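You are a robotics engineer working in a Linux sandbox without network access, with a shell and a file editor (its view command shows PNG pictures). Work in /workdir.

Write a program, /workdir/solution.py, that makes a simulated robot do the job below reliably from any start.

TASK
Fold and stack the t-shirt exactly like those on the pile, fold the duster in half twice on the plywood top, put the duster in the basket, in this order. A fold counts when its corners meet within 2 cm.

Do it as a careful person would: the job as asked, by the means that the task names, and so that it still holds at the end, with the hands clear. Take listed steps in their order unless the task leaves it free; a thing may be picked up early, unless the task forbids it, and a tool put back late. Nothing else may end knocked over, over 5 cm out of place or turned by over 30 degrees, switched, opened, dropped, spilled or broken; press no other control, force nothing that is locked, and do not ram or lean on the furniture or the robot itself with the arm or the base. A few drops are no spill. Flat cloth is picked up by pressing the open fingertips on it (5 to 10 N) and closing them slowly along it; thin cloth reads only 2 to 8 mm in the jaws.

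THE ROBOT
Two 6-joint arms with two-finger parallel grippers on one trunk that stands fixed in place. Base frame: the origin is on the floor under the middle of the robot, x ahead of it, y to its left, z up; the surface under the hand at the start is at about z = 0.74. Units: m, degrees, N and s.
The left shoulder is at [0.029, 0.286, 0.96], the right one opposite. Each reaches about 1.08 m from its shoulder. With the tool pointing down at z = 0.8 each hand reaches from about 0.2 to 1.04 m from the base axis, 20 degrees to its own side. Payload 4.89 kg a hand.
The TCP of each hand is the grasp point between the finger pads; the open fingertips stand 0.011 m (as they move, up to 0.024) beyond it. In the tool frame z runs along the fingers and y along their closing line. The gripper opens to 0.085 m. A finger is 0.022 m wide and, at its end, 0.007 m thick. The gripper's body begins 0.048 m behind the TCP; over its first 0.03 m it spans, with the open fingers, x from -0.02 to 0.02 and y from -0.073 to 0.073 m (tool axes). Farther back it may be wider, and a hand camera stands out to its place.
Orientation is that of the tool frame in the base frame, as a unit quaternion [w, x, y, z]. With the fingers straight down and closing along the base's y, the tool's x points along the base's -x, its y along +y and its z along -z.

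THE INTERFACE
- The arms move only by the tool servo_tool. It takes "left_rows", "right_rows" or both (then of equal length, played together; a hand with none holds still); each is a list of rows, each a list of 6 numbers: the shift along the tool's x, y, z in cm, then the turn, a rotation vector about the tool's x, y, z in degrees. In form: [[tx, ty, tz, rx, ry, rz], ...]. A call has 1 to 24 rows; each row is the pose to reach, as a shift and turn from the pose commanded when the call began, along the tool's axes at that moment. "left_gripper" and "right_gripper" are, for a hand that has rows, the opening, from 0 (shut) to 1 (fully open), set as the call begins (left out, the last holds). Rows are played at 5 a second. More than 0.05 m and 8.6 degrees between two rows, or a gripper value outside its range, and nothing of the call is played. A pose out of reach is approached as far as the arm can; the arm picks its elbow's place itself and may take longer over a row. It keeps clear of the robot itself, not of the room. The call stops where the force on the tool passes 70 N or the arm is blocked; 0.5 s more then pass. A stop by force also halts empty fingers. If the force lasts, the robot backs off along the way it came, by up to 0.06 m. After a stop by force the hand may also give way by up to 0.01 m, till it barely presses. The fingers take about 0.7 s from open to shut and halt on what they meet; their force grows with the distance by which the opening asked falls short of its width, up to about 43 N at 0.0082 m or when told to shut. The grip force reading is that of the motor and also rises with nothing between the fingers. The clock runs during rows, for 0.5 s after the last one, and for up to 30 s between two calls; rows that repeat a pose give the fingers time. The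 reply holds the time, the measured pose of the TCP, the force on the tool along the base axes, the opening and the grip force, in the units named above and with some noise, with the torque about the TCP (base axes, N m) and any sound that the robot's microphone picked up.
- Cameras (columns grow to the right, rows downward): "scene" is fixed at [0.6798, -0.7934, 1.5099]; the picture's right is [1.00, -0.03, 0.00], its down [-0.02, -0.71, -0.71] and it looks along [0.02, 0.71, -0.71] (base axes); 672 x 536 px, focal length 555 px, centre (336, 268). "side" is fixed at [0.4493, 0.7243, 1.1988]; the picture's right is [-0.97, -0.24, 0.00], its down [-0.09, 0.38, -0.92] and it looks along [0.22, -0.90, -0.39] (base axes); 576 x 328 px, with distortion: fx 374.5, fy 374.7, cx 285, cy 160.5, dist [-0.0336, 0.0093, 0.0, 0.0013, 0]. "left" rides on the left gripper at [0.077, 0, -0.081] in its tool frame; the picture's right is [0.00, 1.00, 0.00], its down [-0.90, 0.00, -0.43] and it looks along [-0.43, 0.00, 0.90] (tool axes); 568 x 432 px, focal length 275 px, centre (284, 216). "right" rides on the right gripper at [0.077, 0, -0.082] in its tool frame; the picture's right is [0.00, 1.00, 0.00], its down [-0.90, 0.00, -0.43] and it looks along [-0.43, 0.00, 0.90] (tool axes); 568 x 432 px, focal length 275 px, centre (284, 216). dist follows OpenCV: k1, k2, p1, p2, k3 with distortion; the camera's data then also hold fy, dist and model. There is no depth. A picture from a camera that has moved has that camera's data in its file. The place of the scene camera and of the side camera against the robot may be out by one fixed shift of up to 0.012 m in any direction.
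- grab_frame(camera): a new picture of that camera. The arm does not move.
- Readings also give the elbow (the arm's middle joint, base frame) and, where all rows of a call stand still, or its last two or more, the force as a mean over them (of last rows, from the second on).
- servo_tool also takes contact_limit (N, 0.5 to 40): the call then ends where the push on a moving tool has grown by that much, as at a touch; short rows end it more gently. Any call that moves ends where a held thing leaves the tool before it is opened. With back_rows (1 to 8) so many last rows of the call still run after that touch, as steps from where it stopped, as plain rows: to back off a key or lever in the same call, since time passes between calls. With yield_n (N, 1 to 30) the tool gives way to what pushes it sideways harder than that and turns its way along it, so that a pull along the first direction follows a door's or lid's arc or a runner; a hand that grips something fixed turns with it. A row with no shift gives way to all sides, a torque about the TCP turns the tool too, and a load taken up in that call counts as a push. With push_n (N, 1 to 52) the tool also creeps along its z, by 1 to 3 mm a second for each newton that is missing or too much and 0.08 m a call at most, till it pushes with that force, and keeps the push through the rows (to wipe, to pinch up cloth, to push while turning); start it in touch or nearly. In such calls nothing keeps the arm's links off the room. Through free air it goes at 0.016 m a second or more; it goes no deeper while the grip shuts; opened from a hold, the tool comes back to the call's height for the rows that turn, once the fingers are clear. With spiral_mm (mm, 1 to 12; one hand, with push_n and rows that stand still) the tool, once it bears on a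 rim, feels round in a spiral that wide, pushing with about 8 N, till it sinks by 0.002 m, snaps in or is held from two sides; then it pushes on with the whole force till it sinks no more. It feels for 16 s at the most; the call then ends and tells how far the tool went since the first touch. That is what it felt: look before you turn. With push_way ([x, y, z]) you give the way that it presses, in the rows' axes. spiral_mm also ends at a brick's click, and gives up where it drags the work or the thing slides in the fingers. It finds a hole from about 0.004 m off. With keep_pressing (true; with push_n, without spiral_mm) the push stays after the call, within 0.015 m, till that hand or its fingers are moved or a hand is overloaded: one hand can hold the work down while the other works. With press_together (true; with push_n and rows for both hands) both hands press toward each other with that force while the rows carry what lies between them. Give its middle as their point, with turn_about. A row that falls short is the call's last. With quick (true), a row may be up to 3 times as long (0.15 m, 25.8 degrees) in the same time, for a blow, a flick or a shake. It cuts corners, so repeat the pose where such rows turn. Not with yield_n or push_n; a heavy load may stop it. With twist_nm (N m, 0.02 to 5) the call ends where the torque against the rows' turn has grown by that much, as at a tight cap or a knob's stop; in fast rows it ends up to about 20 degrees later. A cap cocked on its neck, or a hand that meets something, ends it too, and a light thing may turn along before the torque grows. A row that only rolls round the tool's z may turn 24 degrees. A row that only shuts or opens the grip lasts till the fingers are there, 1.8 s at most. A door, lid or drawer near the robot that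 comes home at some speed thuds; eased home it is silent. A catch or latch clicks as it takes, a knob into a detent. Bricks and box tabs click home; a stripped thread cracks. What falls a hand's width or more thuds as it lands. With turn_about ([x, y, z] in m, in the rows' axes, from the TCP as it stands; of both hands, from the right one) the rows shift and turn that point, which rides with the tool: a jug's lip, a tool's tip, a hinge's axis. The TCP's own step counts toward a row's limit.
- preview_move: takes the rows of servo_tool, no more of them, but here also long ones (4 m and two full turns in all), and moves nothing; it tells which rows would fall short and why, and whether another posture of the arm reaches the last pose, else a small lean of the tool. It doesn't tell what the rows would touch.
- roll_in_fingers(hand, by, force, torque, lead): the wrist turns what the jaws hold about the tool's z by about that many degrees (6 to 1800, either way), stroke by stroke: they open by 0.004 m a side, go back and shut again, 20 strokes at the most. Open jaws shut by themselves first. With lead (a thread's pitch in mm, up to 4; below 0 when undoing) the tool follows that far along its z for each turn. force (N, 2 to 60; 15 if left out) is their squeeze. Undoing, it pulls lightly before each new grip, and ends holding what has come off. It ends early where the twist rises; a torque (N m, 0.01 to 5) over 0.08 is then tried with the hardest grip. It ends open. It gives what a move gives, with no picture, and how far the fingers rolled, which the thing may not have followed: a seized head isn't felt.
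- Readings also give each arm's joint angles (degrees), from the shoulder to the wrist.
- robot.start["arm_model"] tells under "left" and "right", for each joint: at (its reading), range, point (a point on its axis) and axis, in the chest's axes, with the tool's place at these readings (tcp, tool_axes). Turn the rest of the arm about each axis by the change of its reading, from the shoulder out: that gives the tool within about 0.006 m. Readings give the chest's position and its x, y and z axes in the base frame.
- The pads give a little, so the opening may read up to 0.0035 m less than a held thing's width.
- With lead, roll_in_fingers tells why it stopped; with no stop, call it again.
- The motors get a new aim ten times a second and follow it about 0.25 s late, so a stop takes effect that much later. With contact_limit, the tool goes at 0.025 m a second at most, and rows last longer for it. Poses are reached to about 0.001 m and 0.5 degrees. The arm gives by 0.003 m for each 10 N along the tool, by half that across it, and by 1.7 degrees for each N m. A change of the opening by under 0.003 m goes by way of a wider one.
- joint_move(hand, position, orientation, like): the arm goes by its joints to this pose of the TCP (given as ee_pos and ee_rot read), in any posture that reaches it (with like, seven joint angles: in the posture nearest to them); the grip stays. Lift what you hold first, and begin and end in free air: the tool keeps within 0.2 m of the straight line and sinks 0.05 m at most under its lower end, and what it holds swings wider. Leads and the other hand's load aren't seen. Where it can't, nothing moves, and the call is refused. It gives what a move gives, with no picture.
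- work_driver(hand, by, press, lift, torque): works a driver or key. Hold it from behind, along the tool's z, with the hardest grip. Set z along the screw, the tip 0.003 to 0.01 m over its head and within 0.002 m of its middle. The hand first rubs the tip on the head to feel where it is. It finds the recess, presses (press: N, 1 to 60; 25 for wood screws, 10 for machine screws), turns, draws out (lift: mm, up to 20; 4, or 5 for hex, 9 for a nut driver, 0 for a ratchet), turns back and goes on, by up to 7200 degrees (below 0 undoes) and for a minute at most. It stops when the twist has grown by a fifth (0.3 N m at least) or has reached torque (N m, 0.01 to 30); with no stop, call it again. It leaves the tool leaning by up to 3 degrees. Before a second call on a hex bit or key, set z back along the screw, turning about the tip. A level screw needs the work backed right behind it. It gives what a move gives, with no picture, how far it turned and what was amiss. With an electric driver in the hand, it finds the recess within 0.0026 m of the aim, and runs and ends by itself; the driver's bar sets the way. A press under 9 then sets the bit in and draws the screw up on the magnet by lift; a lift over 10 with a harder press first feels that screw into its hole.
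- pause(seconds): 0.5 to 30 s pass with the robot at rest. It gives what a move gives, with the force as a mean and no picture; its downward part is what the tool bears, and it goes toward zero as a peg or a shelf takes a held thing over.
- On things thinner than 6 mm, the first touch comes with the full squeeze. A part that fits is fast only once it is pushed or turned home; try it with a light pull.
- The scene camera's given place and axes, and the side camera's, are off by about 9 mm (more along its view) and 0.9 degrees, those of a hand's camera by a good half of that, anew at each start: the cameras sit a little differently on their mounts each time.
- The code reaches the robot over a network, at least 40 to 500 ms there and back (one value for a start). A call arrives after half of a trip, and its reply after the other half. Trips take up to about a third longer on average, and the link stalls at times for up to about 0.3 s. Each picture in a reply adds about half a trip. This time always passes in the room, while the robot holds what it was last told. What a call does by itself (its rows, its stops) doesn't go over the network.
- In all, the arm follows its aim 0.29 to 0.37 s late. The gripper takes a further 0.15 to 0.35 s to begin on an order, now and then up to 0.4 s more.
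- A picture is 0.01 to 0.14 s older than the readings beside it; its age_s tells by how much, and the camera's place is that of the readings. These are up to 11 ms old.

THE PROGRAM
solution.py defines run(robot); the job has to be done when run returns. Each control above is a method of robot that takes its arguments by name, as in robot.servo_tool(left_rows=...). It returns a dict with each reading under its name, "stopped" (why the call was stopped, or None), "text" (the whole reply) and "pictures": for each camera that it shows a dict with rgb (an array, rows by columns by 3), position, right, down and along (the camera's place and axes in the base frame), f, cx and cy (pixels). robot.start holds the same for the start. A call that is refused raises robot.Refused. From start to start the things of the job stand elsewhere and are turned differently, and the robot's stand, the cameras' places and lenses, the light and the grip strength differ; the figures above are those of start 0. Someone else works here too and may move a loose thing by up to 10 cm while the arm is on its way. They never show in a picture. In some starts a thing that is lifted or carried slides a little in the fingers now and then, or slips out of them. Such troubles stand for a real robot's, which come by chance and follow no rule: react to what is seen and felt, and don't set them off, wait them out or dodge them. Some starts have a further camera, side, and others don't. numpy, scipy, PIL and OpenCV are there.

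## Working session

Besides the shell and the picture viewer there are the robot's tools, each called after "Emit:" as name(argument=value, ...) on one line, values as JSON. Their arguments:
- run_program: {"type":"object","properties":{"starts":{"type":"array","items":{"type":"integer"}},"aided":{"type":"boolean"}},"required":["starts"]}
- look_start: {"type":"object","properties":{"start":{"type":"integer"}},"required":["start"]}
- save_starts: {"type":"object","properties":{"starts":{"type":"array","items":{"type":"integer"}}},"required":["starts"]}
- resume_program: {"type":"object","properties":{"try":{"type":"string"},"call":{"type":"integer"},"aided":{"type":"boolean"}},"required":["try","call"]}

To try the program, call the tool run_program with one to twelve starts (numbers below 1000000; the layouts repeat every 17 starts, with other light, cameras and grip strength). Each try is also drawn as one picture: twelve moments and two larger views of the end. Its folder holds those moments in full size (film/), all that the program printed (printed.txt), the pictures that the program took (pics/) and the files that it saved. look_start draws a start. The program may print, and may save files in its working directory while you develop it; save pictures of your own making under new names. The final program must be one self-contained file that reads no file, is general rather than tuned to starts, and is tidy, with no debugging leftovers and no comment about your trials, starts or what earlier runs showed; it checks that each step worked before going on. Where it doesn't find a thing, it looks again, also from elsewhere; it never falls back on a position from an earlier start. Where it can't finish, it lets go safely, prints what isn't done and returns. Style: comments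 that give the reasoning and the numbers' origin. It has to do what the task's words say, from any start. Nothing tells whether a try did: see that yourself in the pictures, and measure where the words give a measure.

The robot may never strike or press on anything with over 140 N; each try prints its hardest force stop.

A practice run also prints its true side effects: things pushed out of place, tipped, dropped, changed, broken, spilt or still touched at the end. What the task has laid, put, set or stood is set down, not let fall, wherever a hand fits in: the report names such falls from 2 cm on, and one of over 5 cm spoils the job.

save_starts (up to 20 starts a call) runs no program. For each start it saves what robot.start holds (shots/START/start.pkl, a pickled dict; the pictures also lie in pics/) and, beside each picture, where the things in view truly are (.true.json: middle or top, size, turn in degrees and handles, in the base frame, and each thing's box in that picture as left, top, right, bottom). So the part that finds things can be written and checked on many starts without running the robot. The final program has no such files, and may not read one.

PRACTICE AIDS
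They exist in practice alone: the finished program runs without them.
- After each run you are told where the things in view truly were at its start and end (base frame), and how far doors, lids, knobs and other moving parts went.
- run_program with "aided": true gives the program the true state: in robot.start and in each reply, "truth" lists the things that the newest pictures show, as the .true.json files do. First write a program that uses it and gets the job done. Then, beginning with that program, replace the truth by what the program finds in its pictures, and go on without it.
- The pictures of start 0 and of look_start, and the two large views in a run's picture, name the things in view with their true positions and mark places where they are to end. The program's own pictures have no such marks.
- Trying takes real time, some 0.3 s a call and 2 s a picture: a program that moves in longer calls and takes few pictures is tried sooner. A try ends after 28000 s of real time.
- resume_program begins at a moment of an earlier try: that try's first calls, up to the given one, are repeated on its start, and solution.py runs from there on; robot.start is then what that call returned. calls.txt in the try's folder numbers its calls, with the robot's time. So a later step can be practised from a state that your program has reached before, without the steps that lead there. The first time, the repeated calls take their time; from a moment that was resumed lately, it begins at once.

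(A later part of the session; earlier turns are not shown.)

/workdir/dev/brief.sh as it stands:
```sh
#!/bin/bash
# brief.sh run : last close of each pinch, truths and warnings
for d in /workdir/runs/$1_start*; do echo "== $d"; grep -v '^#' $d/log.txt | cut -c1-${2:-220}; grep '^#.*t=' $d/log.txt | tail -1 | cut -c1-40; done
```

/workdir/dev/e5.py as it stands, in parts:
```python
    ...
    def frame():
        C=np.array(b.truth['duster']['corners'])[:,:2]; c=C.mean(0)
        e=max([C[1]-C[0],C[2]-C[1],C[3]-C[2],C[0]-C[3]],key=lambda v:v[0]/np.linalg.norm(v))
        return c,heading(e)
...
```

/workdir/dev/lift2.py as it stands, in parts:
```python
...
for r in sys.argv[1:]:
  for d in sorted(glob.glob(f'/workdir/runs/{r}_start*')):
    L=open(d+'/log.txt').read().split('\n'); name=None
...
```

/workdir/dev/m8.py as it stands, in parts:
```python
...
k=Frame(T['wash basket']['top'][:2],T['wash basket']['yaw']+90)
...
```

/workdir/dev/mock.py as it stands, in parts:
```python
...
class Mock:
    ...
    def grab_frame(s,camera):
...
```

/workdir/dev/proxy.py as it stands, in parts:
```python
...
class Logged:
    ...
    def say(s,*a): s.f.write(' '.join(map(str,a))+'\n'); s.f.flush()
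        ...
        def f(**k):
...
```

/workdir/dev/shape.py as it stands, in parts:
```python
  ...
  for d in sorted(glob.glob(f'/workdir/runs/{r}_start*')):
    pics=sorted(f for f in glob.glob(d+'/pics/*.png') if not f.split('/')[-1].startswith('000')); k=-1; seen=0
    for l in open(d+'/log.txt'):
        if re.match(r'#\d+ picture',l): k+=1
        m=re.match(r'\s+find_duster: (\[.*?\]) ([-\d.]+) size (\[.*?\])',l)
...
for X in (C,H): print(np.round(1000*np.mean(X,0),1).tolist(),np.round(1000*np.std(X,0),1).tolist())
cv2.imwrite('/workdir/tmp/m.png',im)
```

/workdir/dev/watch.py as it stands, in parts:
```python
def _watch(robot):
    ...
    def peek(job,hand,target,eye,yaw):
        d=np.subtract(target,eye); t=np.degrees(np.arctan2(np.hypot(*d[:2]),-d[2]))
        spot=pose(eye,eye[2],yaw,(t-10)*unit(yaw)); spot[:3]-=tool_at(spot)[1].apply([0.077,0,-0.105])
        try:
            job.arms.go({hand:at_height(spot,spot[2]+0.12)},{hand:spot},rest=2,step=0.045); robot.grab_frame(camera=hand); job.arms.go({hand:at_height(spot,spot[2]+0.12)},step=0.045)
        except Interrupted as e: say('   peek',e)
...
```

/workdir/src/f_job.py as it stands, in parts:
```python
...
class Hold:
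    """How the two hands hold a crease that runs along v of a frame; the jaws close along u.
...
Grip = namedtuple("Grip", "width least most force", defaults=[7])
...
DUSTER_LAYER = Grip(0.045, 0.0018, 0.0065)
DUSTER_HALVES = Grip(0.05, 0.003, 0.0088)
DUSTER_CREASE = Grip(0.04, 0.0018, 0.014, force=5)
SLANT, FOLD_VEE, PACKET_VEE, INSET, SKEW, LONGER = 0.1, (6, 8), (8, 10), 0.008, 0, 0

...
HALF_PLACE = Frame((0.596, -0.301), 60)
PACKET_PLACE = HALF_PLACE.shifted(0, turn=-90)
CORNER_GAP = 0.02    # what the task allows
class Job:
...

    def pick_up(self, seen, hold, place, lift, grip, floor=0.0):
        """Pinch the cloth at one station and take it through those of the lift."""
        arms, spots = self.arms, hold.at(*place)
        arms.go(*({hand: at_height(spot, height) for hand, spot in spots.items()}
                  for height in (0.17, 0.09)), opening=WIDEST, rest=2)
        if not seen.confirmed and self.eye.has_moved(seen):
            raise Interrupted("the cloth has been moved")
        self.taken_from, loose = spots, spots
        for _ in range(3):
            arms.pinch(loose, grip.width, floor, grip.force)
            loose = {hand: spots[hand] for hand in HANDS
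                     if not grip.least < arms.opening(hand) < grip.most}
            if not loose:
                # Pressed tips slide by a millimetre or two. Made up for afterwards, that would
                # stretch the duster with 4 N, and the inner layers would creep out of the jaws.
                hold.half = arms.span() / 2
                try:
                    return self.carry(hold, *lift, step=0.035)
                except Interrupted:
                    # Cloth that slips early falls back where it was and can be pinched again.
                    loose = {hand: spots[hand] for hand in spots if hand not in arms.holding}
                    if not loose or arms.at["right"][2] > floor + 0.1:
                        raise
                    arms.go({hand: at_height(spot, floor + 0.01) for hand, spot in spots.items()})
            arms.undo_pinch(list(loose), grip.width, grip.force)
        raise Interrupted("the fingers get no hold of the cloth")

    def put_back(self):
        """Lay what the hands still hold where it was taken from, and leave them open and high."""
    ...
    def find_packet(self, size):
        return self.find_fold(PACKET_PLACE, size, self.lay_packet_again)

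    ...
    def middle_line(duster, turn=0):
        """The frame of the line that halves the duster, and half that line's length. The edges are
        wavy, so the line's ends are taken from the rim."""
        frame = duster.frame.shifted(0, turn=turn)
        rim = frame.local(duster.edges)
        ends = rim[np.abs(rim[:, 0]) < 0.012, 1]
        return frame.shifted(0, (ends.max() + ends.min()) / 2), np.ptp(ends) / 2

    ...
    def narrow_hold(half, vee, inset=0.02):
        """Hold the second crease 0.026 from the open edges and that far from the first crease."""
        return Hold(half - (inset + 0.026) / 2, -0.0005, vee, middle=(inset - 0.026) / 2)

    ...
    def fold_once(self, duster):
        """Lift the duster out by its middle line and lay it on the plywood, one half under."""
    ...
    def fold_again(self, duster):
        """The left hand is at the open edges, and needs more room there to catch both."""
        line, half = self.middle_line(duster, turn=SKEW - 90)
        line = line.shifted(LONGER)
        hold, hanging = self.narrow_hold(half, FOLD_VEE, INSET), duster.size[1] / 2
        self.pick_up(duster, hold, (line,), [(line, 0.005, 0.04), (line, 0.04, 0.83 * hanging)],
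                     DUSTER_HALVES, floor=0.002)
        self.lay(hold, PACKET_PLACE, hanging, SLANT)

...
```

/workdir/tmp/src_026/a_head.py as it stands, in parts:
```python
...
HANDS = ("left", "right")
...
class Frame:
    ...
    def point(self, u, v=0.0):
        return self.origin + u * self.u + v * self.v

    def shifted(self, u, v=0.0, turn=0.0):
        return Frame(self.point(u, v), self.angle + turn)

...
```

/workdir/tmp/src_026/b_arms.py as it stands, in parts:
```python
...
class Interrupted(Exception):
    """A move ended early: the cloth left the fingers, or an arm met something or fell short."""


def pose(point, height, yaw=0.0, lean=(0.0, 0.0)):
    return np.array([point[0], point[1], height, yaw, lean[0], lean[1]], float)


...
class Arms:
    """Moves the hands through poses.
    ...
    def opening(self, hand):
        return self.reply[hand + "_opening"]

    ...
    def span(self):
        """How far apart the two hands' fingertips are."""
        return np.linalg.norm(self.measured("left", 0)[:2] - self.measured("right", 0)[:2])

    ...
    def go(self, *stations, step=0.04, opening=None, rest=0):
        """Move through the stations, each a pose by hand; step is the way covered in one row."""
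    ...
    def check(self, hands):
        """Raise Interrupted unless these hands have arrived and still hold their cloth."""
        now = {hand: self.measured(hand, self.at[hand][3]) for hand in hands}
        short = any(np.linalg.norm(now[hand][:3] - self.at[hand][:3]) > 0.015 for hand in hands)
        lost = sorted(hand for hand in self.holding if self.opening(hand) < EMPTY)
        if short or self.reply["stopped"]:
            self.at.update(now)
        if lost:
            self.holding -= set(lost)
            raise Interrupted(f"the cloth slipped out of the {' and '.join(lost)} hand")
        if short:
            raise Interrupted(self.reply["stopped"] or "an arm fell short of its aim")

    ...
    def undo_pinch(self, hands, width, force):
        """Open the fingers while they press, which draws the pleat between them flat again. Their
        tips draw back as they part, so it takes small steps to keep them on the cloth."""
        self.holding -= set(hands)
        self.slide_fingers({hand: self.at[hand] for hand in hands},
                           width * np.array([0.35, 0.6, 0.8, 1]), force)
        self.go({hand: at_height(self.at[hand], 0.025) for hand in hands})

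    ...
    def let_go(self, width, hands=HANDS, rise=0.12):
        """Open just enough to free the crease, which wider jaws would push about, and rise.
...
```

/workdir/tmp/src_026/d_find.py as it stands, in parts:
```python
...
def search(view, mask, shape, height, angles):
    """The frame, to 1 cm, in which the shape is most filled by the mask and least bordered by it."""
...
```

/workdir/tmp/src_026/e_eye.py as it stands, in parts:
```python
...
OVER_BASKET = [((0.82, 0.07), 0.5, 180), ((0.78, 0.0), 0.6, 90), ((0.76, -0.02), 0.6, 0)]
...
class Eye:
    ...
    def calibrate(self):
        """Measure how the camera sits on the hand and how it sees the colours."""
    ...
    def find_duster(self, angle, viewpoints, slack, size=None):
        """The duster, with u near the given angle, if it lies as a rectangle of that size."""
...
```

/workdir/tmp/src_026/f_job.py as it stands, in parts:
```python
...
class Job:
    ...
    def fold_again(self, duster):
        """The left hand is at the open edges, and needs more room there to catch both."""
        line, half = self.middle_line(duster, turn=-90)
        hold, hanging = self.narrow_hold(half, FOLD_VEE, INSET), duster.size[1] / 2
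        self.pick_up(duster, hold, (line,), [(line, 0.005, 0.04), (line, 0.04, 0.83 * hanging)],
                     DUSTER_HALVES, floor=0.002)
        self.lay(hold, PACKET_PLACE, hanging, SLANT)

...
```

```bash
cd /workdir; python3 - <<'E'
p='src/f_job.py'; s=open(p).read()
s=s.replace("SLANT, FOLD_VEE, PACKET_VEE, INSET, SKEW, LONGER = 0.1, (6, 8), (8, 10), 0.008, 0, 0","SLANT, FOLD_VEE, PACKET_VEE, INSET = 0.15, (6, 8), (8, 10), 0.008")
s=s.replace("line, half = self.middle_line(duster, turn=SKEW - 90)\n        line = line.shifted(LONGER)\n","line, half = self.middle_line(duster, turn=-90)\n")
a=s.index("        self.taken_from, loose = spots, spots"); b=s.index("        raise Interrupted(\"the fingers get no hold")
s=s[:a]+'''        self.taken_from, loose = spots, HANDS
        for _ in range(3):
            arms.pinch({hand: spots[hand] for hand in loose}, grip.width, floor, grip.force)
            loose = self.loose_hands(grip)
            if not loose:
                # Pressed tips slide by a millimetre or two. Made up for afterwards, that would
                # stretch the duster with 4 N, and the inner layers would creep out of the jaws.
                hold.half = arms.span() / 2
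                # A layer that is barely caught drops out as it leaves the table. From the first
                # station it falls back where it was, so the grip is read again there.
                with suppress(Slipped):
                    self.carry(hold, lift[0], step=0.025, rest=2)
                loose = self.loose_hands(grip)
                if not loose:
                    return self.carry(hold, *lift[1:], step=0.035)
                self.carry(hold, (place[0], place[1] if len(place) > 1 else 0, floor + 0.004, *place[3:]), step=0.025)
            if REDO_BOTH:
                loose = HANDS
            arms.undo_pinch(loose, grip.width, grip.force)
'''+s[b:]
s=s.replace('''    def pick_up(self''','''    def loose_hands(self, grip):
        return [hand for hand, least in zip(HANDS, np.broadcast_to(grip.least, 2))
                if not least < self.arms.opening(hand) < grip.most]

    def pick_up(self''')
s=s.replace("DUSTER_HALVES = Grip(0.05, 0.003, 0.0088)","DUSTER_HALVES = Grip(0.05, (0.0038, 0.002), 0.0088)\nREDO_BOTH = False")
open(p,'w').write(s)
p='src/b_arms.py'; s=open(p).read()
s=s.replace('''    """A move ended early: the cloth left the fingers, or an arm met something or fell short."""
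''','''    """A step can't go on as planned: a thing has moved, or an arm met something or fell short."""


class Slipped(Interrupted):
    """The cloth has left the fingers."""
''').replace('raise Interrupted(f"the cloth slipped','raise Slipped(f"the cloth slipped')
open(p,'w').write(s)
open('dev/e12.py','w').write('''
# provoke the inner layer's slip with a skewed first pinch, and recover
def drag_away(A):
    g=np.array([0.55,-0.74])
    A.go({'right':pose(g,0.15,90)}); A.pinch({'right':pose(g,0,90)},0.04,0,7)
    A.holding=set(); A.go({'right':pose(g+[0,-0.05],0.05,90)},{'right':pose((0.5,-1.1),0.1,90)},step=0.045); A.let_go(0.05,['right'],0.2)
def experiment(robot):
    J=Job(robot); n=robot.number; G=globals(); A=J.arms
    skew=(4.5,6)[n%2]; both=n//2%2==1
    G.update(CORNER_GAP=0.1,REDO_BOTH=both); robot.say('vary',skew,both)
    J.eye.calibrate(); drag_away(J.arms)
    flat=J.eye.find_duster(0,OVER_BASKET,0.016); length,width=flat.size
    J.fold_once(flat); find_half=partial(J.find_fold,HALF_PLACE,(length/2,width)); half=find_half()
    old,old_at,old_undo,old_pinch=Job.carry,Hold.at,Arms.undo_pinch,Arms.pinch; S=dict(on=True)
    def snap(): robot.grab_frame(camera='right'); robot.grab_frame(camera='left'); robot.say('   snap')
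    def carry(self,hold,*st,**k):
        if len(st)==4: snap()
        old(self,hold,*st,**k)
        if k.get('rest')==2: robot.say('   lifted',[A.opening(h) for h in HANDS]); snap()
    def at(self,frame,*a):
        return old_at(self,frame.shifted(0,turn=skew).shifted(0.004) if S['on'] and abs(frame.angle-PACKET_PLACE.angle)>1e-6 else frame,*a)
    line,h=J.middle_line(half,turn=-90); straight=J.narrow_hold(h,FOLD_VEE,INSET).at(line)
    def undo(self,*a): old_undo(self,*a); S['on']=not both
    def pinch(self,spots,*a): old_pinch(self,spots if S['on'] else straight,*a)
    Job.carry,Hold.at,Arms.undo_pinch,Arms.pinch=carry,at,undo,pinch
    try: J.fold_again(half)
    except Interrupted as e: print(e); J.put_back(); find_half(); return
    J.packet=J.find_packet((width/2,length/2))
    P=J.packet.frame; peek(J,'right',(*P.point(0.06,0),0.0),(*P.point(0.06,-0.2),0.2),P.angle+90)
    print('all done')
def run(robot):
    robot=Logged(robot); _watch(robot)
    try: experiment(robot)
    except Exception:
        import traceback; robot.say('      !!',traceback.format_exc()[-900:]); print('crashed, see log')
''')
E
cat dev/m8.py; sed -n 1,200p dev/mock.py
```

```text
"""duster experiments through the mock: python3 dev/m8.py start"""
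import os,sys,json,glob; sys.path.insert(0,'/workdir/dev'); from mock import *
exec(open('/workdir/solution.py').read())
n=int(sys.argv[1]); os.makedirs(f'/workdir/tmp/mock_start{n}',exist_ok=True); os.chdir(f'/workdir/tmp/mock_start{n}')
find_mount=lambda *a:np.zeros(6)
T={t['name']:t for c in('scene',) for t in json.load(open(f'/workdir/shots/{n}/pics/000_{c}.true.json'))['things']}
k=Frame(T['wash basket']['top'][:2],T['wash basket']['yaw']+90)
W=dict(duster=(k,rectangle(0.254,0.29),0.006)); O=(235,130,80); B=(60,100,190); PILE=Frame((0.25,0.091),0)
def paint(m): return [(PILE.world(FOLDED_SHIRT),0.04,O),(k.world(BASKET),RIM,(200,200,200)),(Frame((0.6,-0.6),90).world(STRIP),0.003,O)]+[(W['duster'][0].world(W['duster'][1]),W['duster'][2],B)]
m=Mock(n,paint); old=Arms.let_go; cnt=[0]
def let_go(A,width,hands=HANDS,rise=0.12):
    l,r=A.at['left'][:2],A.at['right'][:2]; F=Frame((l+r)/2,heading(l-r)-90)
    if len(hands)==2 and rise>0.05:
        W['duster']=(F.shifted(0.06),rectangle(0.127,0.29),0.006) if np.linalg.norm(l-r)>0.15 else (F.shifted(0.07),rectangle(0.145,0.127),0.006)
    old(A,width,hands,rise)
Arms.let_go=let_go; m.held=lambda h:0.006
run(m); print('time',round(m.t),'calls',m.n)
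os.system(r"grep -B1 -A12 'Traceback' log.txt; grep -B1 '!!' log.txt | grep -v '^--' | sed -E 's/ F\[[^]]*\]//g; s/(\.[0-9]{3})[0-9]+/\1/g; s/\.0,/,/g; s/ o0\.[0-9]+//g' | cut -c1-170 | grep -v '^#' | awk '{print $2,$3,$4,$5}' | sort | uniq -c | sort -k3 | head -12")
"""Kinematic stand-in for the robot: checks row limits, reach, joint ranges and clearances."""
import pickle,numpy as np,cv2,sys
from scipy.spatial.transform import Rotation as Rot
class Refused(Exception): pass
def segdist(a,b,c,d):
    t=np.linspace(0,1,12)[:,None]; P=a+t*(b-a); Q=c+t*(d-c); return np.linalg.norm(P[:,None]-Q,axis=-1).min()
class Mock:
    Refused=Refused
    def __init__(s,start=0,paint=None,verbose=False):
        s.start=pickle.load(open(f'/workdir/shots/{start}/start.pkl','rb')); s.M=s.start['arm_model']; s.paint=paint; s.t=0; s.n=0; s.verbose=verbose
        s.q={h:np.array(s.M[h]['at']) for h in s.M}; s.cmd={h:s.fk(h,s.q[h])[:2] for h in s.M}; s.open={h:0.085 for h in s.M}; s.F={h:[0,0,0] for h in s.M}; s.held=lambda h:0.004; s.hook=None
    def fk(s,h,q):
        m=s.M[h]; R=Rot.identity(); t=np.zeros(3); pts=[];axs=[]
        for j in range(7):
            p=np.array(m['point'][j])+[0,0,0.96]; a=np.array(m['axis'][j]); pts.append(R.apply(p)+t); axs.append(R.apply(a))
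            r=Rot.from_rotvec(a*(q[j]-m['at'][j]),degrees=True); t=t+R.apply(p-r.apply(p)); R=R*r
        return R.apply(np.array(m['tcp'])+[0,0,0.96])+t,R*Rot.from_matrix(np.array(m['tool_axes']).T),np.array(pts),np.array(axs)
    def ik(s,h,p,R):
        q=s.q[h].copy(); rg=np.array(s.M[h]['range'])
        for i in range(12):
            p0,R0,pts,axs=s.fk(h,q); e=np.r_[p-p0,0.3*(R*R0.inv()).as_rotvec()]
            if np.linalg.norm(e)<3e-4: break
            J=np.vstack([np.cross(axs,p0-pts).T,0.3*axs.T]); q=np.clip(q+np.degrees(np.linalg.solve(J.T@J+1e-5*np.eye(7),J.T@e)),rg[:,0],rg[:,1])
        s.q[h]=q; return np.linalg.norm(e)
    def caps(s,h):
        p,R,pts,axs=s.fk(h,s.q[h]); z=R.apply([0,0,1]); x=R.apply([1,0,0]); y=R.apply([0,1,0]); c=p+0.08*x-0.09*z; w=0.02+s.open[h]/2.8
        return dict(upper=(pts[1],pts[3]-0.127*axs[1]*(1 if h=='left' else -1),0.055),fore=(pts[3],pts[4],0.045),w1=(pts[4],pts[5]+0.3*(pts[5]-pts[4]),0.04),w2=(pts[5],pts[6]+0.2*(pts[6]-pts[5]),0.04),w3=(pts[6]-0.03*z,p-0.09*z,0.04),
                    body=(p-0.055*z-w*y,p-0.055*z+w*y,0.02),finger=(p-0.05*z,p+0.012*z,0.011),cam=(c-0.008*y,c+0.008*y,0.022))
    def reply(s,text=''):
        r={'t':s.t,'stopped':None,'text':text}
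        for h in s.M:
            p,R=s.fk(h,s.q[h])[:2]; r.update({h+'_ee_pos':p.tolist(),h+'_ee_rot':np.roll(R.as_quat(),1).tolist(),h+'_opening':s.open[h],h+'_ft_force':s.F[h],h+'_joint angles':np.round(s.q[h],0).tolist()})
        return r
    def servo_tool(s,**k):
        H=[h for h in s.M if h+'_rows' in k]; n=len(k[H[0]+'_rows']); assert 1<=n<=24; s.n+=1; c0=dict(s.cmd); notes={}
        for h in H:
            assert len(k[h+'_rows'])==n
            if h+'_gripper' in k: g=k[h+'_gripper']; assert 0<=g<=1; s.open[h]=g*0.085 if g>0 else s.held(h)
            s.F[h]=[0,0,k.get('push_n',0)]
        for i in range(n):
            for h in H:
                r=np.array(k[h+'_rows'][i]); p=c0[h][0]+c0[h][1].apply(r[:3]/100); R=c0[h][1]*Rot.from_rotvec(r[3:],degrees=True)
                d,a=np.linalg.norm(p-s.cmd[h][0]),np.degrees((R*s.cmd[h][1].inv()).magnitude())
                if d>0.05 or a>8.6: raise Refused(f'row {i} {h} {d:.3f} {a:.1f}')
                s.cmd[h]=(p,R); e=s.ik(h,p,R)
                if e>0.002: notes['short '+h]=f'{e:.3f} at {np.round(p,2)}'
                if abs(s.q[h][6])>165 or s.q[h][3]>155 or s.q[h][3]<12: notes['range '+h]=str(np.round(s.q[h]))
            L,Rr=s.caps('left'),s.caps('right')
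            d,a,b=min((segdist(*L[a][:2],*Rr[b][:2])-L[a][2]-Rr[b][2],a,b) for a in L for b in Rr)
            if d<0.03 and d<notes.get('_d',1): notes['_d']=d; notes['arms']=f'{d:.3f} {a}-{b}'
            for h,C in (('left',L),('right',Rr)):
                for a,(p,q,r) in C.items():
                    for e in (p,q):
                        if e[0]+r>1.01: notes['wall '+h]=f'{a} {e[0]+r:.3f}'
                        if a!='finger' and 0.24<e[0]+r and e[0]-r<0.61 and -0.065<e[1]+r and e[1]-r<0.25 and e[2]-r<0.83: notes['pile '+h]=f'{a} z{e[2]-r:.3f}'
                        if a in('cam','w3','w2','w1') and e[2]-r<0.805: notes['low '+h]=f'{a} z{e[2]-r:.3f} at {np.round(e[:2],2)}'
        notes.pop('_d',0); s.t+=0.2*n+0.7; r=s.reply('\n'.join(f'{a}: {b}' for a,b in notes.items()) or 't:')
        if s.hook: s.hook(s,k,r)
        return r
    def grab_frame(s,camera):
        if camera not in s.M: return {'pictures':{camera:s.start['pictures'].get(camera)}}
        p,R=s.fk(camera,s.q[camera])[:2]
        c=dict(position=p+R.apply([0.077,0,-0.082]),right=R.apply([0,1,0]),down=R.apply([-0.902,0,-0.4315]),along=R.apply([-0.4315,0,0.902]),f=275.,cx=284.,cy=216.)
        v,u=np.mgrid[:432,:568]; d=((u+.5-284)/275)[...,None]*c['right']+((v+.5-216)/275)[...,None]*c['down']+c['along']
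        im=np.zeros((432,568,3),np.uint8); im[:]=(190,165,125)
        for poly,z,col in s.paint(s):
            G=c['position'][:2]+d[...,:2]*(0.74+z-c['position'][2])/np.minimum(d[...,2:],-1e-3)
            m=np.zeros((2400,1400),np.uint8); cv2.fillPoly(m,[np.round((np.array(poly)+[0,1.7])*1000).astype('i4')],1)
            im[cv2.remap(m,(G[...,0]*1000).astype('f4'),((G[...,1]+1.7)*1000).astype('f4'),cv2.INTER_NEAREST)>0]=col
        c['rgb']=im; r=s.reply(); r['pictures']={camera:c}; return r
```

```bash
cd /workdir; python3 - <<'E'
p='src/f_job.py'; s=open(p).read()
s=s.replace("                hold.half = arms.span() / 2\n","                hold.half, pressed = arms.span() / 2, dict(arms.at)\n")
s=s.replace("                self.carry(hold, (place[0], place[1] if len(place) > 1 else 0, floor + 0.004, *place[3:]), step=0.025)\n","                arms.go(pressed, step=0.015, rest=1)\n")
open(p,'w').write(s)
E
dev/build.sh dev/proxy.py dev/peek.py dev/watch.py dev/e12.py; python3 dev/m8.py 8 | tail -15
sed -e 's/m.held=lambda h:0.006/seq=iter([0.006]*5+[0.003]*2+[0.006]*99); m.held=lambda h:next(seq)/' dev/m8.py > tmp/m8b.py; python3 tmp/m8b.py 2 | tail; grep -v '^#' tmp/mock_start2/log.txt | cut -c1-100 | tail -20
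```

```text
built
      1 arms: 0.024 w1-upper [-7,
      1 arms: 0.024 w1-upper [60,
all done
time 112 calls 44
      1 arms: 0.022 w1-upper [60,
      1 arms: 0.023 w1-upper [-7,
all done
time 112 calls 44
vary 4.5 True
   calibrate: ([0.0, 0.0, 0.0, 0.0, 0.0, 0.0], 0.154)
   pinch: [0.085, 0.006]
   find_duster: [0.845, 0.064] 4.1 size [0.254, 0.29] worst [0.001, 0.001, 0.002] gap 0.000
   has_moved: False
   pinch: [0.006, 0.006]
      !! arms: 0.022 w1-upper [60.0, 64.0, 0.0, 28.0, 82.0, 113.0, 32.0] [-26.0, 18.0, 0.0, 111.0, 1
      !! arms: 0.023 w1-upper [-7.0, -20.0, 0.0, 113.0, 93.0, 90.0, -7.0] [7.0, 21.0, 0.0, 93.0, 108
   find_duster: [0.594, -0.305] 60.1 size [0.127, 0.29] worst [0.0, 0.001, 0.002] gap 0.001
   has_moved: False
   pinch: [0.006, 0.006]
   lifted [0.006, 0.006]
   snap
   snap
   find_duster: [0.589, -0.307] -30.0 size [0.145, 0.127] worst [0.0, 0.001, 0.001] gap 0.001
   PRINT all done
   PRINT time 112 calls 44
```

```bash
cd /workdir; sed -e 's/m.held=lambda h:0.006/seq=iter([0.006]*3+[0.003]*2+[0.006]*99); m.held=lambda h:next(seq)/' dev/m8.py > tmp/m8b.py; python3 tmp/m8b.py 2 | tail; grep -v '^#' tmp/mock_start2/log.txt | cut -c1-100 | tail -9; python3 tmp/m8b.py 1 | tail -3;  grep -v '^#' tmp/mock_start1/log.txt | cut -c1-100 | tail -9
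```

```text
      1 arms: 0.022 w1-upper [60,
      1 arms: 0.023 w1-upper [-7,
all done
time 123 calls 53
   has_moved: False
   pinch: [0.003, 0.003]
   pinch: [0.006, 0.006]
   lifted [0.006, 0.006]
   snap
   snap
   find_duster: [0.589, -0.308] -30.1 size [0.145, 0.127] worst [0.001, 0.001, 0.001] gap 0.001
   PRINT all done
   PRINT time 123 calls 53
      1 arms: 0.025 w1-upper [-7,
all done
time 123 calls 53
   has_moved: False
   pinch: [0.003, 0.003]
   pinch: [0.006, 0.003]
   lifted [0.006, 0.003]
   snap
   snap
   find_duster: [0.589, -0.308] -30.0 size [0.145, 0.127] worst [0.001, 0.001, 0.001] gap 0.002
   PRINT all done
   PRINT time 123 calls 53
```

Emit:
run_program(starts=[422,423,424,425])

```text
start 422: the program ran to its end; ended at 146 s after 62 calls; force stops 0; side effects: none; picture: runs/028_start422/film.png
truly, at the start (base frame, m): orange t-shirt middle [0.596, -0.475, 0.742]; duster middle [0.817, 0.083, 0.745]; plywood top top [0.63, -0.675, 0.74], turned -90.0 degrees; wash basket top [0.818, 0.081, 0.744], turned -91.0 degrees; folded orange t-shirt middle [0.433, 0.091, 0.769], turned -89.0 degrees; basket middle [0.818, 0.081, 0.767], turned -91.0 degrees; folded orange t-shirt middle [0.451, 0.096, 0.749], turned -91.0 degrees
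truly, at the end (base frame, m): orange t-shirt middle [0.539, -0.833, 0.745]; duster middle [0.584, -0.292, 0.75]; plywood top top [0.63, -0.675, 0.74], turned -90.0 degrees; wash basket top [0.818, 0.081, 0.744], turned -91.0 degrees; folded orange t-shirt middle [0.433, 0.091, 0.769], turned -89.0 degrees; folded orange t-shirt middle [0.451, 0.096, 0.749], turned -91.0 degrees
truly, parts that move: light switch rocker turns from -7 (shut) to 7 (open) degrees: 7 at the start, 7 to 7 on the way, 7 at the end
all done

start 423: the program ran to its end; ended at 138 s after 61 calls; force stops 0; side effects: none; picture: runs/028_start423/film.png
truly, at the start (base frame, m): orange t-shirt middle [0.597, -0.475, 0.742]; duster middle [0.784, 0.098, 0.745]; plywood top top [0.63, -0.675, 0.74], turned -90.0 degrees; wash basket top [0.785, 0.097, 0.744], turned -90.0 degrees; basket middle [0.785, 0.097, 0.767], turned -90.0 degrees; folded orange t-shirt middle [0.434, 0.091, 0.769], turned -89.0 degrees; folded orange t-shirt middle [0.451, 0.096, 0.749], turned -91.0 degrees
truly, at the end (base frame, m): orange t-shirt middle [0.54, -0.829, 0.746]; duster middle [0.58, -0.294, 0.748]; plywood top top [0.63, -0.675, 0.74], turned -90.0 degrees; wash basket top [0.785, 0.097, 0.744], turned -90.0 degrees; folded orange t-shirt middle [0.434, 0.091, 0.769], turned -89.0 degrees; folded orange t-shirt middle [0.451, 0.096, 0.749], turned -91.0 degrees
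truly, parts that move: green flat box left front ear turns from 90 (shut) to 0 (open) degrees: -0 at the start, -0 to -0 on the way, -0 at the end; green flat box back wall turns from 90 (shut) to 0 (open) degrees: -0 at the start, -0 to -0 on the way, -0 at the end; green flat box front wall turns from 90 (shut) to 0 (open) degrees: -0 at the start, -0 to -0 on the way, -0 at the end; green flat box lid turns from 90 (shut) to 0 (open) degrees: 0 at the start, 0 to 0 on the way, 0 at the end; green flat box inner wall turns from 90 (shut) to 0 (open) degrees: 0 at the start, 0 to 0 on the way, 0 at the end; light switch rocker turns from -7 (shut) to 7 (open) degrees: 7 at the start, 7 to 7 on the way, 7 at the end
all done

start 424: the program ran to its end; ended at 143 s after 61 calls; force stops 0; side effects: none; picture: runs/028_start424/film.png
truly, at the start (base frame, m): orange t-shirt middle [0.597, -0.475, 0.742]; duster middle [0.784, 0.098, 0.745]; plywood top top [0.63, -0.675, 0.74], turned -90.0 degrees; wash basket top [0.785, 0.097, 0.744], turned -90.0 degrees; folded orange t-shirt middle [0.434, 0.091, 0.769], turned -89.0 degrees; folded orange t-shirt middle [0.451, 0.096, 0.749], turned -91.0 degrees; basket middle [0.785, 0.097, 0.767], turned -90.0 degrees
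truly, at the end (base frame, m): orange t-shirt middle [0.539, -0.836, 0.746]; duster middle [0.583, -0.296, 0.745]; plywood top top [0.63, -0.675, 0.74], turned -90.0 degrees; wash basket top [0.785, 0.097, 0.744], turned -90.0 degrees; folded orange t-shirt middle [0.434, 0.091, 0.769], turned -89.0 degrees; folded orange t-shirt middle [0.451, 0.096, 0.749], turned -91.0 degrees
truly, parts that move: green flat box left side turns from 90 (shut) to 0 (open) degrees: 0 at the start, 0 to 0 on the way, 0 at the end; green flat box left back ear turns from 90 (shut) to 0 (open) degrees: 0 at the start, 0 to 0 on the way, 0 at the end; green flat box left lid wing turns from 90 (shut) to 0 (open) degrees: 0 at the start, 0 to 0 on the way, 0 at the end; green flat box lid turns from 90 (shut) to 0 (open) degrees: 0 at the start, 0 to 0 on the way, 0 at the end; green flat box lid flap turns from 90 (shut) to 0 (open) degrees: 0 at the start, 0 to 0 on the way, 0 at the end; light switch rocker turns from -7 (shut) to 7 (open) degrees: 7 at the start, 7 to 7 on the way, 7 at the end
all done

start 425: the program ran to its end; ended at 144 s after 61 calls; force stops 0; side effects: none; picture: runs/028_start425/film.png
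truly, at the start (base frame, m): orange t-shirt middle [0.593, -0.445, 0.742]; duster middle [0.831, 0.083, 0.745]; plywood top top [0.63, -0.675, 0.74], turned -90.0 degrees; wash basket top [0.832, 0.081, 0.744], turned -79.0 degrees; folded orange t-shirt middle [0.433, 0.091, 0.769], turned -89.0 degrees; folded orange t-shirt middle [0.451, 0.096, 0.749], turned -91.0 degrees; basket middle [0.832, 0.081, 0.767], turned -79.0 degrees
truly, at the end (base frame, m): orange t-shirt middle [0.537, -0.808, 0.746]; duster middle [0.578, -0.29, 0.751]; wash basket top [0.832, 0.081, 0.744], turned -79.0 degrees; folded orange t-shirt middle [0.433, 0.091, 0.769], turned -89.0 degrees; folded orange t-shirt middle [0.451, 0.096, 0.749], turned -91.0 degrees
truly, parts that move: light switch rocker turns from -7 (shut) to 7 (open) degrees: 7 at the start, 7 to 7 on the way, 7 at the end
all done
```

```bash
cd /workdir; dev/brief.sh 028 150; python3 dev/pk.py 028 && cp tmp/m.png tmp/m2.png
```

```text
== /workdir/runs/028_start422
vary 4.5 True
   calibrate: ([-0.5, 2.2, 9.2, 0.9, 4.0, 4.0], 0.155)
   pinch: [0.085, 0.004]
   find_duster: [0.821, 0.079] -2.4 size [0.249, 0.283] worst [0.003, 0.008, 0.009] gap 0.010
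   has_moved: False
   pinch: [0.003, 0.0027]
   find_duster: [0.586, -0.32] 60.0 size [0.124, 0.283] worst [0.002, 0.006, 0.007] gap 0.001
   has_moved: False
   pinch: [0.0067, 0.0064]
   lifted [0.0065, 0.0057]
   snap
   snap
   find_duster: [0.577, -0.297] -32.5 size [0.141, 0.124] worst [0.003, 0.009, 0.015] gap 0.014
   PRINT all done
#62 [564s t=146.0] experiment/peek/go | 
== /workdir/runs/028_start423
vary 6 True
   calibrate: ([-2.5, 2.2, -3.5, 2.0, -4.0, -20.6], 0.152)
   pinch: [0.0852, 0.0038]
   find_duster: [0.791, 0.096] -2.1 size [0.249, 0.282] worst [0.003, 0.009, 0.01] gap 0.011
   has_moved: False
   pinch: [0.0019, 0.0029]
   find_duster: [0.589, -0.318] 57.7 size [0.124, 0.282] worst [0.004, 0.008, 0.021] gap 0.000
   has_moved: False
   pinch: [0.0063, 0.006]
   lifted [0.0063, 0.003]
   snap
   snap
   find_duster: [0.573, -0.296] -33.4 size [0.141, 0.124] worst [0.005, 0.01, 0.015] gap 0.020
   PRINT all done
#61 [570s t=138.3] experiment/peek/go | 
== /workdir/runs/028_start424
vary 4.5 False
   calibrate: ([-7.5, 1.3, 9.9, -0.5, 4.9, -19.3], 0.157)
   pinch: [0.0851, 0.0035]
   find_duster: [0.79, 0.097] -2.4 size [0.247, 0.283] worst [0.003, 0.008, 0.009] gap 0.009
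   has_moved: False
   pinch: [0.0021, 0.0024]
   find_duster: [0.584, -0.32] 59.5 size [0.124, 0.283] worst [0.004, 0.006, 0.015] gap 0.002
   has_moved: False
   pinch: [0.0071, 0.0046]
   lifted [0.0067, 0.0047]
   snap
   snap
   find_duster: [0.585, -0.295] -32.4 size [0.142, 0.124] worst [0.003, 0.006, 0.008] gap 0.009
   PRINT all done
#61 [577s t=143.1] experiment/peek/go | 
== /workdir/runs/028_start425
vary 6 False
   calibrate: ([-5.0, 1.1, -6.1, -0.1, -3.6, -1.2], 0.129)
   pinch: [0.085, 0.0056]
   find_duster: [0.835, 0.081] 10.4 size [0.248, 0.285] worst [0.003, 0.008, 0.01] gap 0.010
   has_moved: False
   pinch: [0.0025, 0.0028]
   find_duster: [0.585, -0.321] 59.9 size [0.124, 0.285] worst [0.002, 0.005, 0.006] gap 0.002
   has_moved: False
   pinch: [0.0072, 0.0036]
   lifted [0.0044, 0.0036]
   snap
   snap
   find_duster: [0.571, -0.294] -30.2 size [0.142, 0.124] worst [0.005, 0.01, 0.012] gap 0.022
   PRINT all done
#61 [641s t=143.5] experiment/peek/go | 
```

View /workdir/tmp/m2.png

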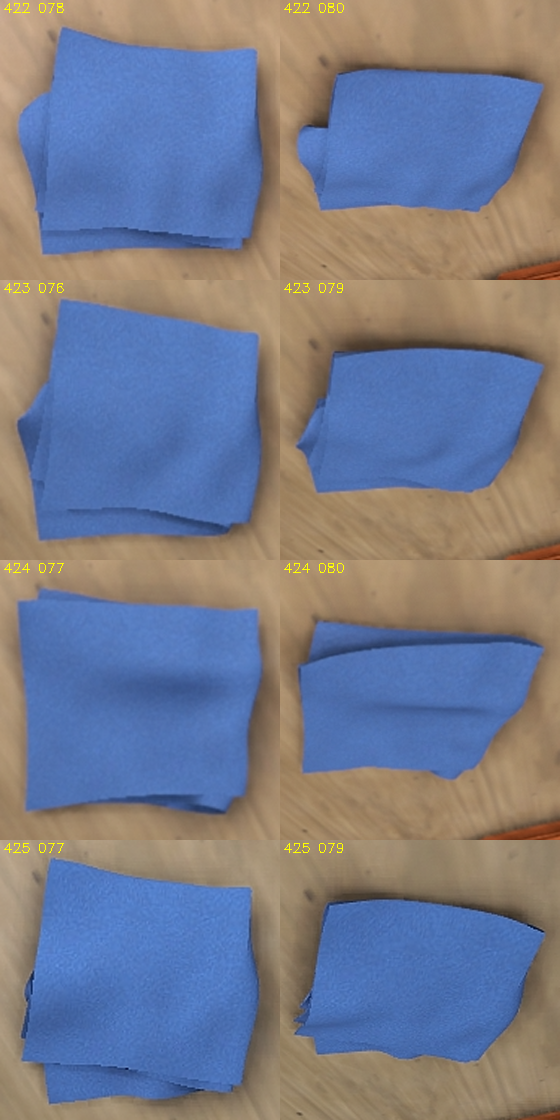

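```bash
cd /workdir
cat > dev/strips.py <<'E'
"""the half-folded strips: python3 dev/strips.py NNN..."""
import sys,re,glob,cv2,numpy as np
out=[]
for r in sys.argv[1:]:
  for d in sorted(glob.glob(f'/workdir/runs/{r}_start*')):
    pics=sorted(f for f in glob.glob(d+'/pics/*.png') if not f.split('/')[-1].startswith('000'))
    L=open(d+'/log.txt').read().split('\n'); k=-1
    for i,l in enumerate(L):
        if not re.match(r'#\d+ picture',l): continue
        k+=1
        if re.search(r'find_duster.*size \[0\.12',L[i+1]):
            im=cv2.resize(cv2.imread(pics[k])[70:260,120:450],None,fx=1.5,fy=1.5,interpolation=cv2.INTER_CUBIC); cv2.putText(im,d[-12:],(3,12),0,0.45,(0,255,255),1); out.append(im)
while len(out)%4: out.append(0*out[0])
cv2.imwrite('/workdir/tmp/m.png',np.vstack([np.hstack(out[i:i+4]) for i in range(0,len(out),4)]))
E
python3 dev/strips.py 027 028; grep -A16 -m1 'fold_once/pick_up/go' runs/028_start423/log.txt | cut -c1-200;  grep -A16 -m1 'fold_once/pick_up/go' runs/028_start424/log.txt | cut -c1-200; grep -A14 -m1 'fold_once/pick_up/go' runs/028_start425/log.txt | cut -c1-200
```

```text
#24 [259s t=57.8] fold_once/pick_up/go | l [0.629, 0.269, 1.004] F[0.4, 0.7, -0.6] o0.0852 | r [0.766, 0.015, 1.027] F[-0.2, 0.1, 0.4] o0.0854
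#25 [265s t=62.8] fold_once/pick_up/go | l [0.794, 0.221, 0.854] F[0.1, -0.7, 0.8] o0.0852 | r [0.786, -0.022, 0.855] F[-0.7, 0.2, 0.6] o0.0854
#26 picture right
   has_moved: False
#27 [269s t=64.7] new/pinch/go | l [0.795, 0.22, 0.779] F[0.0, 1.0, -0.2] o0.0452 | r [0.787, -0.021, 0.778] F[0.2, 0.6, 0.3] o0.0453
#28 [274s t=66.2] pick_up/new/pinch push | l [0.796, 0.221, 0.767] F[-0.6, -0.3, 8.1] o0.0458 | r [0.787, -0.02, 0.767] F[-0.2, -0.8, 7.6] o0.0453
#29 [285s t=68.7] new/pinch/slide_fingers push | l [0.796, 0.22, 0.77] F[-0.2, 0.2, 8.4] o0.0215 | r [0.786, -0.02, 0.77] F[0.6, 1.3, 5.9] o0.0221
#30 [313s t=74.6] new/pinch/slide_fingers shut | l [0.796, 0.22, 0.77] F[-0.6, -0.7, 8.0] o0.0019 | r [0.786, -0.02, 0.77] F[0.6, 1.1, 7.5] o0.0029
   pinch: [0.0019, 0.0029]
#31 [321s t=76.3] pick_up/carry/go | l [0.795, 0.219, 0.803] F[0.9, -0.4, 0.2] o0.0019 | r [0.786, -0.02, 0.802] F[-0.3, -0.5, -0.7] o0.0029
#32 [331s t=78.4] pick_up/carry/go | l [0.766, 0.223, 0.991] F[-0.1, -1.4, 0.6] o0.0019 | r [0.758, -0.018, 0.992] F[-0.1, 0.8, -0.1] o0.0029
#33 [345s t=81.3] fold_once/carry/go | l [0.597, -0.054, 0.991] F[-0.3, 0.1, 0.0] o0.0019 | r [0.772, -0.216, 0.992] F[0.0, 0.0, -0.7] o0.0029
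#34 [358s t=84.0] draw_down/carry/go | l [0.567, -0.111, 0.901] F[-1.1, -0.1, 0.1] o0.0019 | r [0.775, -0.231, 0.902] F[-0.4, 0.0, 0.7] o0.0029
#35 [377s t=87.7] draw_down/carry/go | l [0.456, -0.304, 0.773] F[-0.2, -0.1, -0.4] o0.0019 | r [0.664, -0.423, 0.774] F[-0.7, 0.3, -0.1] o0.0029
#36 [385s t=89.6] lay/let_go/go | l [0.456, -0.304, 0.773] F[-0.1, -1.0, 0.3] o0.0282 | r [0.664, -0.423, 0.774] F[-0.3, 0.1, -0.3] o0.0277
#37 [390s t=91.3] lay/let_go/go | l [0.443, -0.326, 0.894] F[0.4, 0.1, -0.3] o0.0282 | r [0.65, -0.447, 0.894] F[0.6, -0.3, -1.1] o0.0277
#38 [395s t=95.9] <genexpr>/picture_from/go | l [0.42, 0.33, 1.091] F[-0.5, -0.4, 0.9] o0.0852 | r [0.627, -0.247, 0.947] F[-0.6, -0.7, 0.0] o0.0853
#24 [275s t=63.3] fold_once/pick_up/go | l [0.627, 0.269, 1.004] F[0.9, -0.1, 0.6] o0.0851 | r [0.766, 0.015, 1.027] F[0.0, 0.5, 0.1] o0.0852
#25 [280s t=68.3] fold_once/pick_up/go | l [0.796, 0.22, 0.854] F[-0.4, -0.7, -0.4] o0.0851 | r [0.787, -0.02, 0.852] F[-1.0, -0.7, -0.3] o0.0852
#26 picture right
   has_moved: False
#27 [284s t=70.4] new/pinch/go | l [0.795, 0.22, 0.779] F[0.5, 0.2, -1.7] o0.0454 | r [0.787, -0.019, 0.777] F[-0.8, 0.9, -0.6] o0.0449
#28 [289s t=72.0] pick_up/new/pinch push | l [0.796, 0.22, 0.767] F[-0.4, -1.2, 6.7] o0.0455 | r [0.785, -0.019, 0.767] F[-0.2, 0.1, 7.0] o0.0453
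#29 [298s t=74.0] new/pinch/slide_fingers push | l [0.796, 0.22, 0.77] F[-1.2, 0.6, 7.6] o0.0225 | r [0.785, -0.019, 0.77] F[0.3, 1.3, 7.8] o0.0225
#30 [310s t=76.4] new/pinch/slide_fingers shut | l [0.795, 0.22, 0.77] F[-1.4, -2.3, 6.3] o0.0021 | r [0.785, -0.018, 0.77] F[1.0, 1.5, 7.8] o0.0024
   pinch: [0.0021, 0.0024]
#31 [318s t=78.2] pick_up/carry/go | l [0.796, 0.219, 0.804] F[-0.9, -1.4, -0.3] o0.0021 | r [0.786, -0.019, 0.802] F[-0.5, 1.2, -0.6] o0.0024
#32 [328s t=80.4] pick_up/carry/go | l [0.766, 0.221, 0.99] F[-0.8, -1.4, -0.2] o0.0021 | r [0.754, -0.017, 0.99] F[0.5, 0.8, -0.5] o0.0024
#33 [342s t=83.4] fold_once/carry/go | l [0.597, -0.054, 0.992] F[1.5, -1.0, -0.2] o0.0021 | r [0.772, -0.216, 0.99] F[-0.2, 1.4, -0.2] o0.0024
#34 [354s t=86.2] draw_down/carry/go | l [0.568, -0.112, 0.9] F[1.1, 0.1, -0.1] o0.0021 | r [0.773, -0.231, 0.9] F[-1.3, 0.0, 0.2] o0.0024
#35 [373s t=90.0] draw_down/carry/go | l [0.456, -0.303, 0.775] F[0.6, -1.0, 0.3] o0.0021 | r [0.662, -0.423, 0.773] F[-0.7, 0.7, 0.4] o0.0024
#36 [381s t=92.0] lay/let_go/go | l [0.456, -0.303, 0.775] F[-0.6, 0.9, 0.0] o0.0283 | r [0.662, -0.423, 0.773] F[-0.1, -0.5, 0.1] o0.0284
#37 [387s t=93.8] lay/let_go/go | l [0.442, -0.323, 0.893] F[0.1, -0.8, -1.3] o0.0283 | r [0.651, -0.444, 0.893] F[-0.2, 0.3, -0.6] o0.0284
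#38 [392s t=98.4] <genexpr>/picture_from/go | l [0.42, 0.33, 1.092] F[0.7, 0.0, -0.4] o0.0853 | r [0.626, -0.247, 0.945] F[0.5, 0.4, -0.2] o0.0849
#24 [328s t=62.2] fold_once/pick_up/go | l [0.638, 0.259, 1.005] F[0.2, 0.1, 0.7] o0.085 | r [0.804, 0.007, 1.025] F[-0.6, 0.3, 0.7] o0.0848
#25 [334s t=67.0] fold_once/pick_up/go | l [0.812, 0.204, 0.855] F[-0.5, 0.2, 0.0] o0.085 | r [0.857, -0.034, 0.852] F[0.2, 1.1, -0.1] o0.0848
#26 picture right
   has_moved: False
#27 [337s t=68.9] new/pinch/go | l [0.813, 0.204, 0.778] F[0.7, -0.8, -0.6] o0.045 | r [0.856, -0.035, 0.777] F[0.6, -1.3, -0.4] o0.045
#28 [343s t=70.4] pick_up/new/pinch push | l [0.812, 0.204, 0.767] F[-0.3, 1.1, 9.3] o0.0457 | r [0.856, -0.034, 0.767] F[-1.2, -0.8, 9.0] o0.0453
#29 [353s t=72.8] new/pinch/slide_fingers push | l [0.812, 0.204, 0.769] F[1.6, -0.7, 7.8] o0.0222 | r [0.856, -0.034, 0.77] F[-1.6, -0.4, 7.4] o0.0207
#30 [383s t=78.7] new/pinch/slide_fingers shut | l [0.812, 0.203, 0.77] F[-1.1, 0.4, 7.7] o0.0025 | r [0.856, -0.034, 0.77] F[0.8, 0.5, 6.3] o0.0028
   pinch: [0.0025, 0.0028]
#31 [393s t=80.4] pick_up/carry/go | l [0.811, 0.204, 0.801] F[-0.2, -0.7, 0.4] o0.0025 | r [0.854, -0.033, 0.801] F[-0.2, -0.4, 0.8] o0.0028
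#32 [403s t=82.5] pick_up/carry/go | l [0.781, 0.2, 0.992] F[0.2, -0.9, 1.3] o0.0025 | r [0.825, -0.038, 0.99] F[0.5, 0.5, 0.3] o0.0028
#33 [418s t=85.5] fold_once/carry/go | l [0.598, -0.06, 0.99] F[0.2, -0.9, -0.3] o0.0025 | r [0.784, -0.215, 0.99] F[-0.7, -0.1, 0.5] o0.0028
#34 [430s t=88.2] draw_down/carry/go | l [0.565, -0.111, 0.9] F[-0.1, 0.3, 0.2] o0.0025 | r [0.775, -0.232, 0.901] F[0.0, 1.3, 0.7] o0.0028
#35 [448s t=92.0] draw_down/carry/go | l [0.454, -0.304, 0.772] F[0.1, -1.6, 0.5] o0.0025 | r [0.664, -0.423, 0.773] F[-1.1, -0.1, 0.2] o0.0028
#36 [456s t=93.9] lay/let_go/go | l [0.454, -0.304, 0.772] F[-0.3, 0.1, -0.5] o0.0285 | r [0.664, -0.423, 0.773] F[0.0, 0.2, 0.2] o0.0276
```

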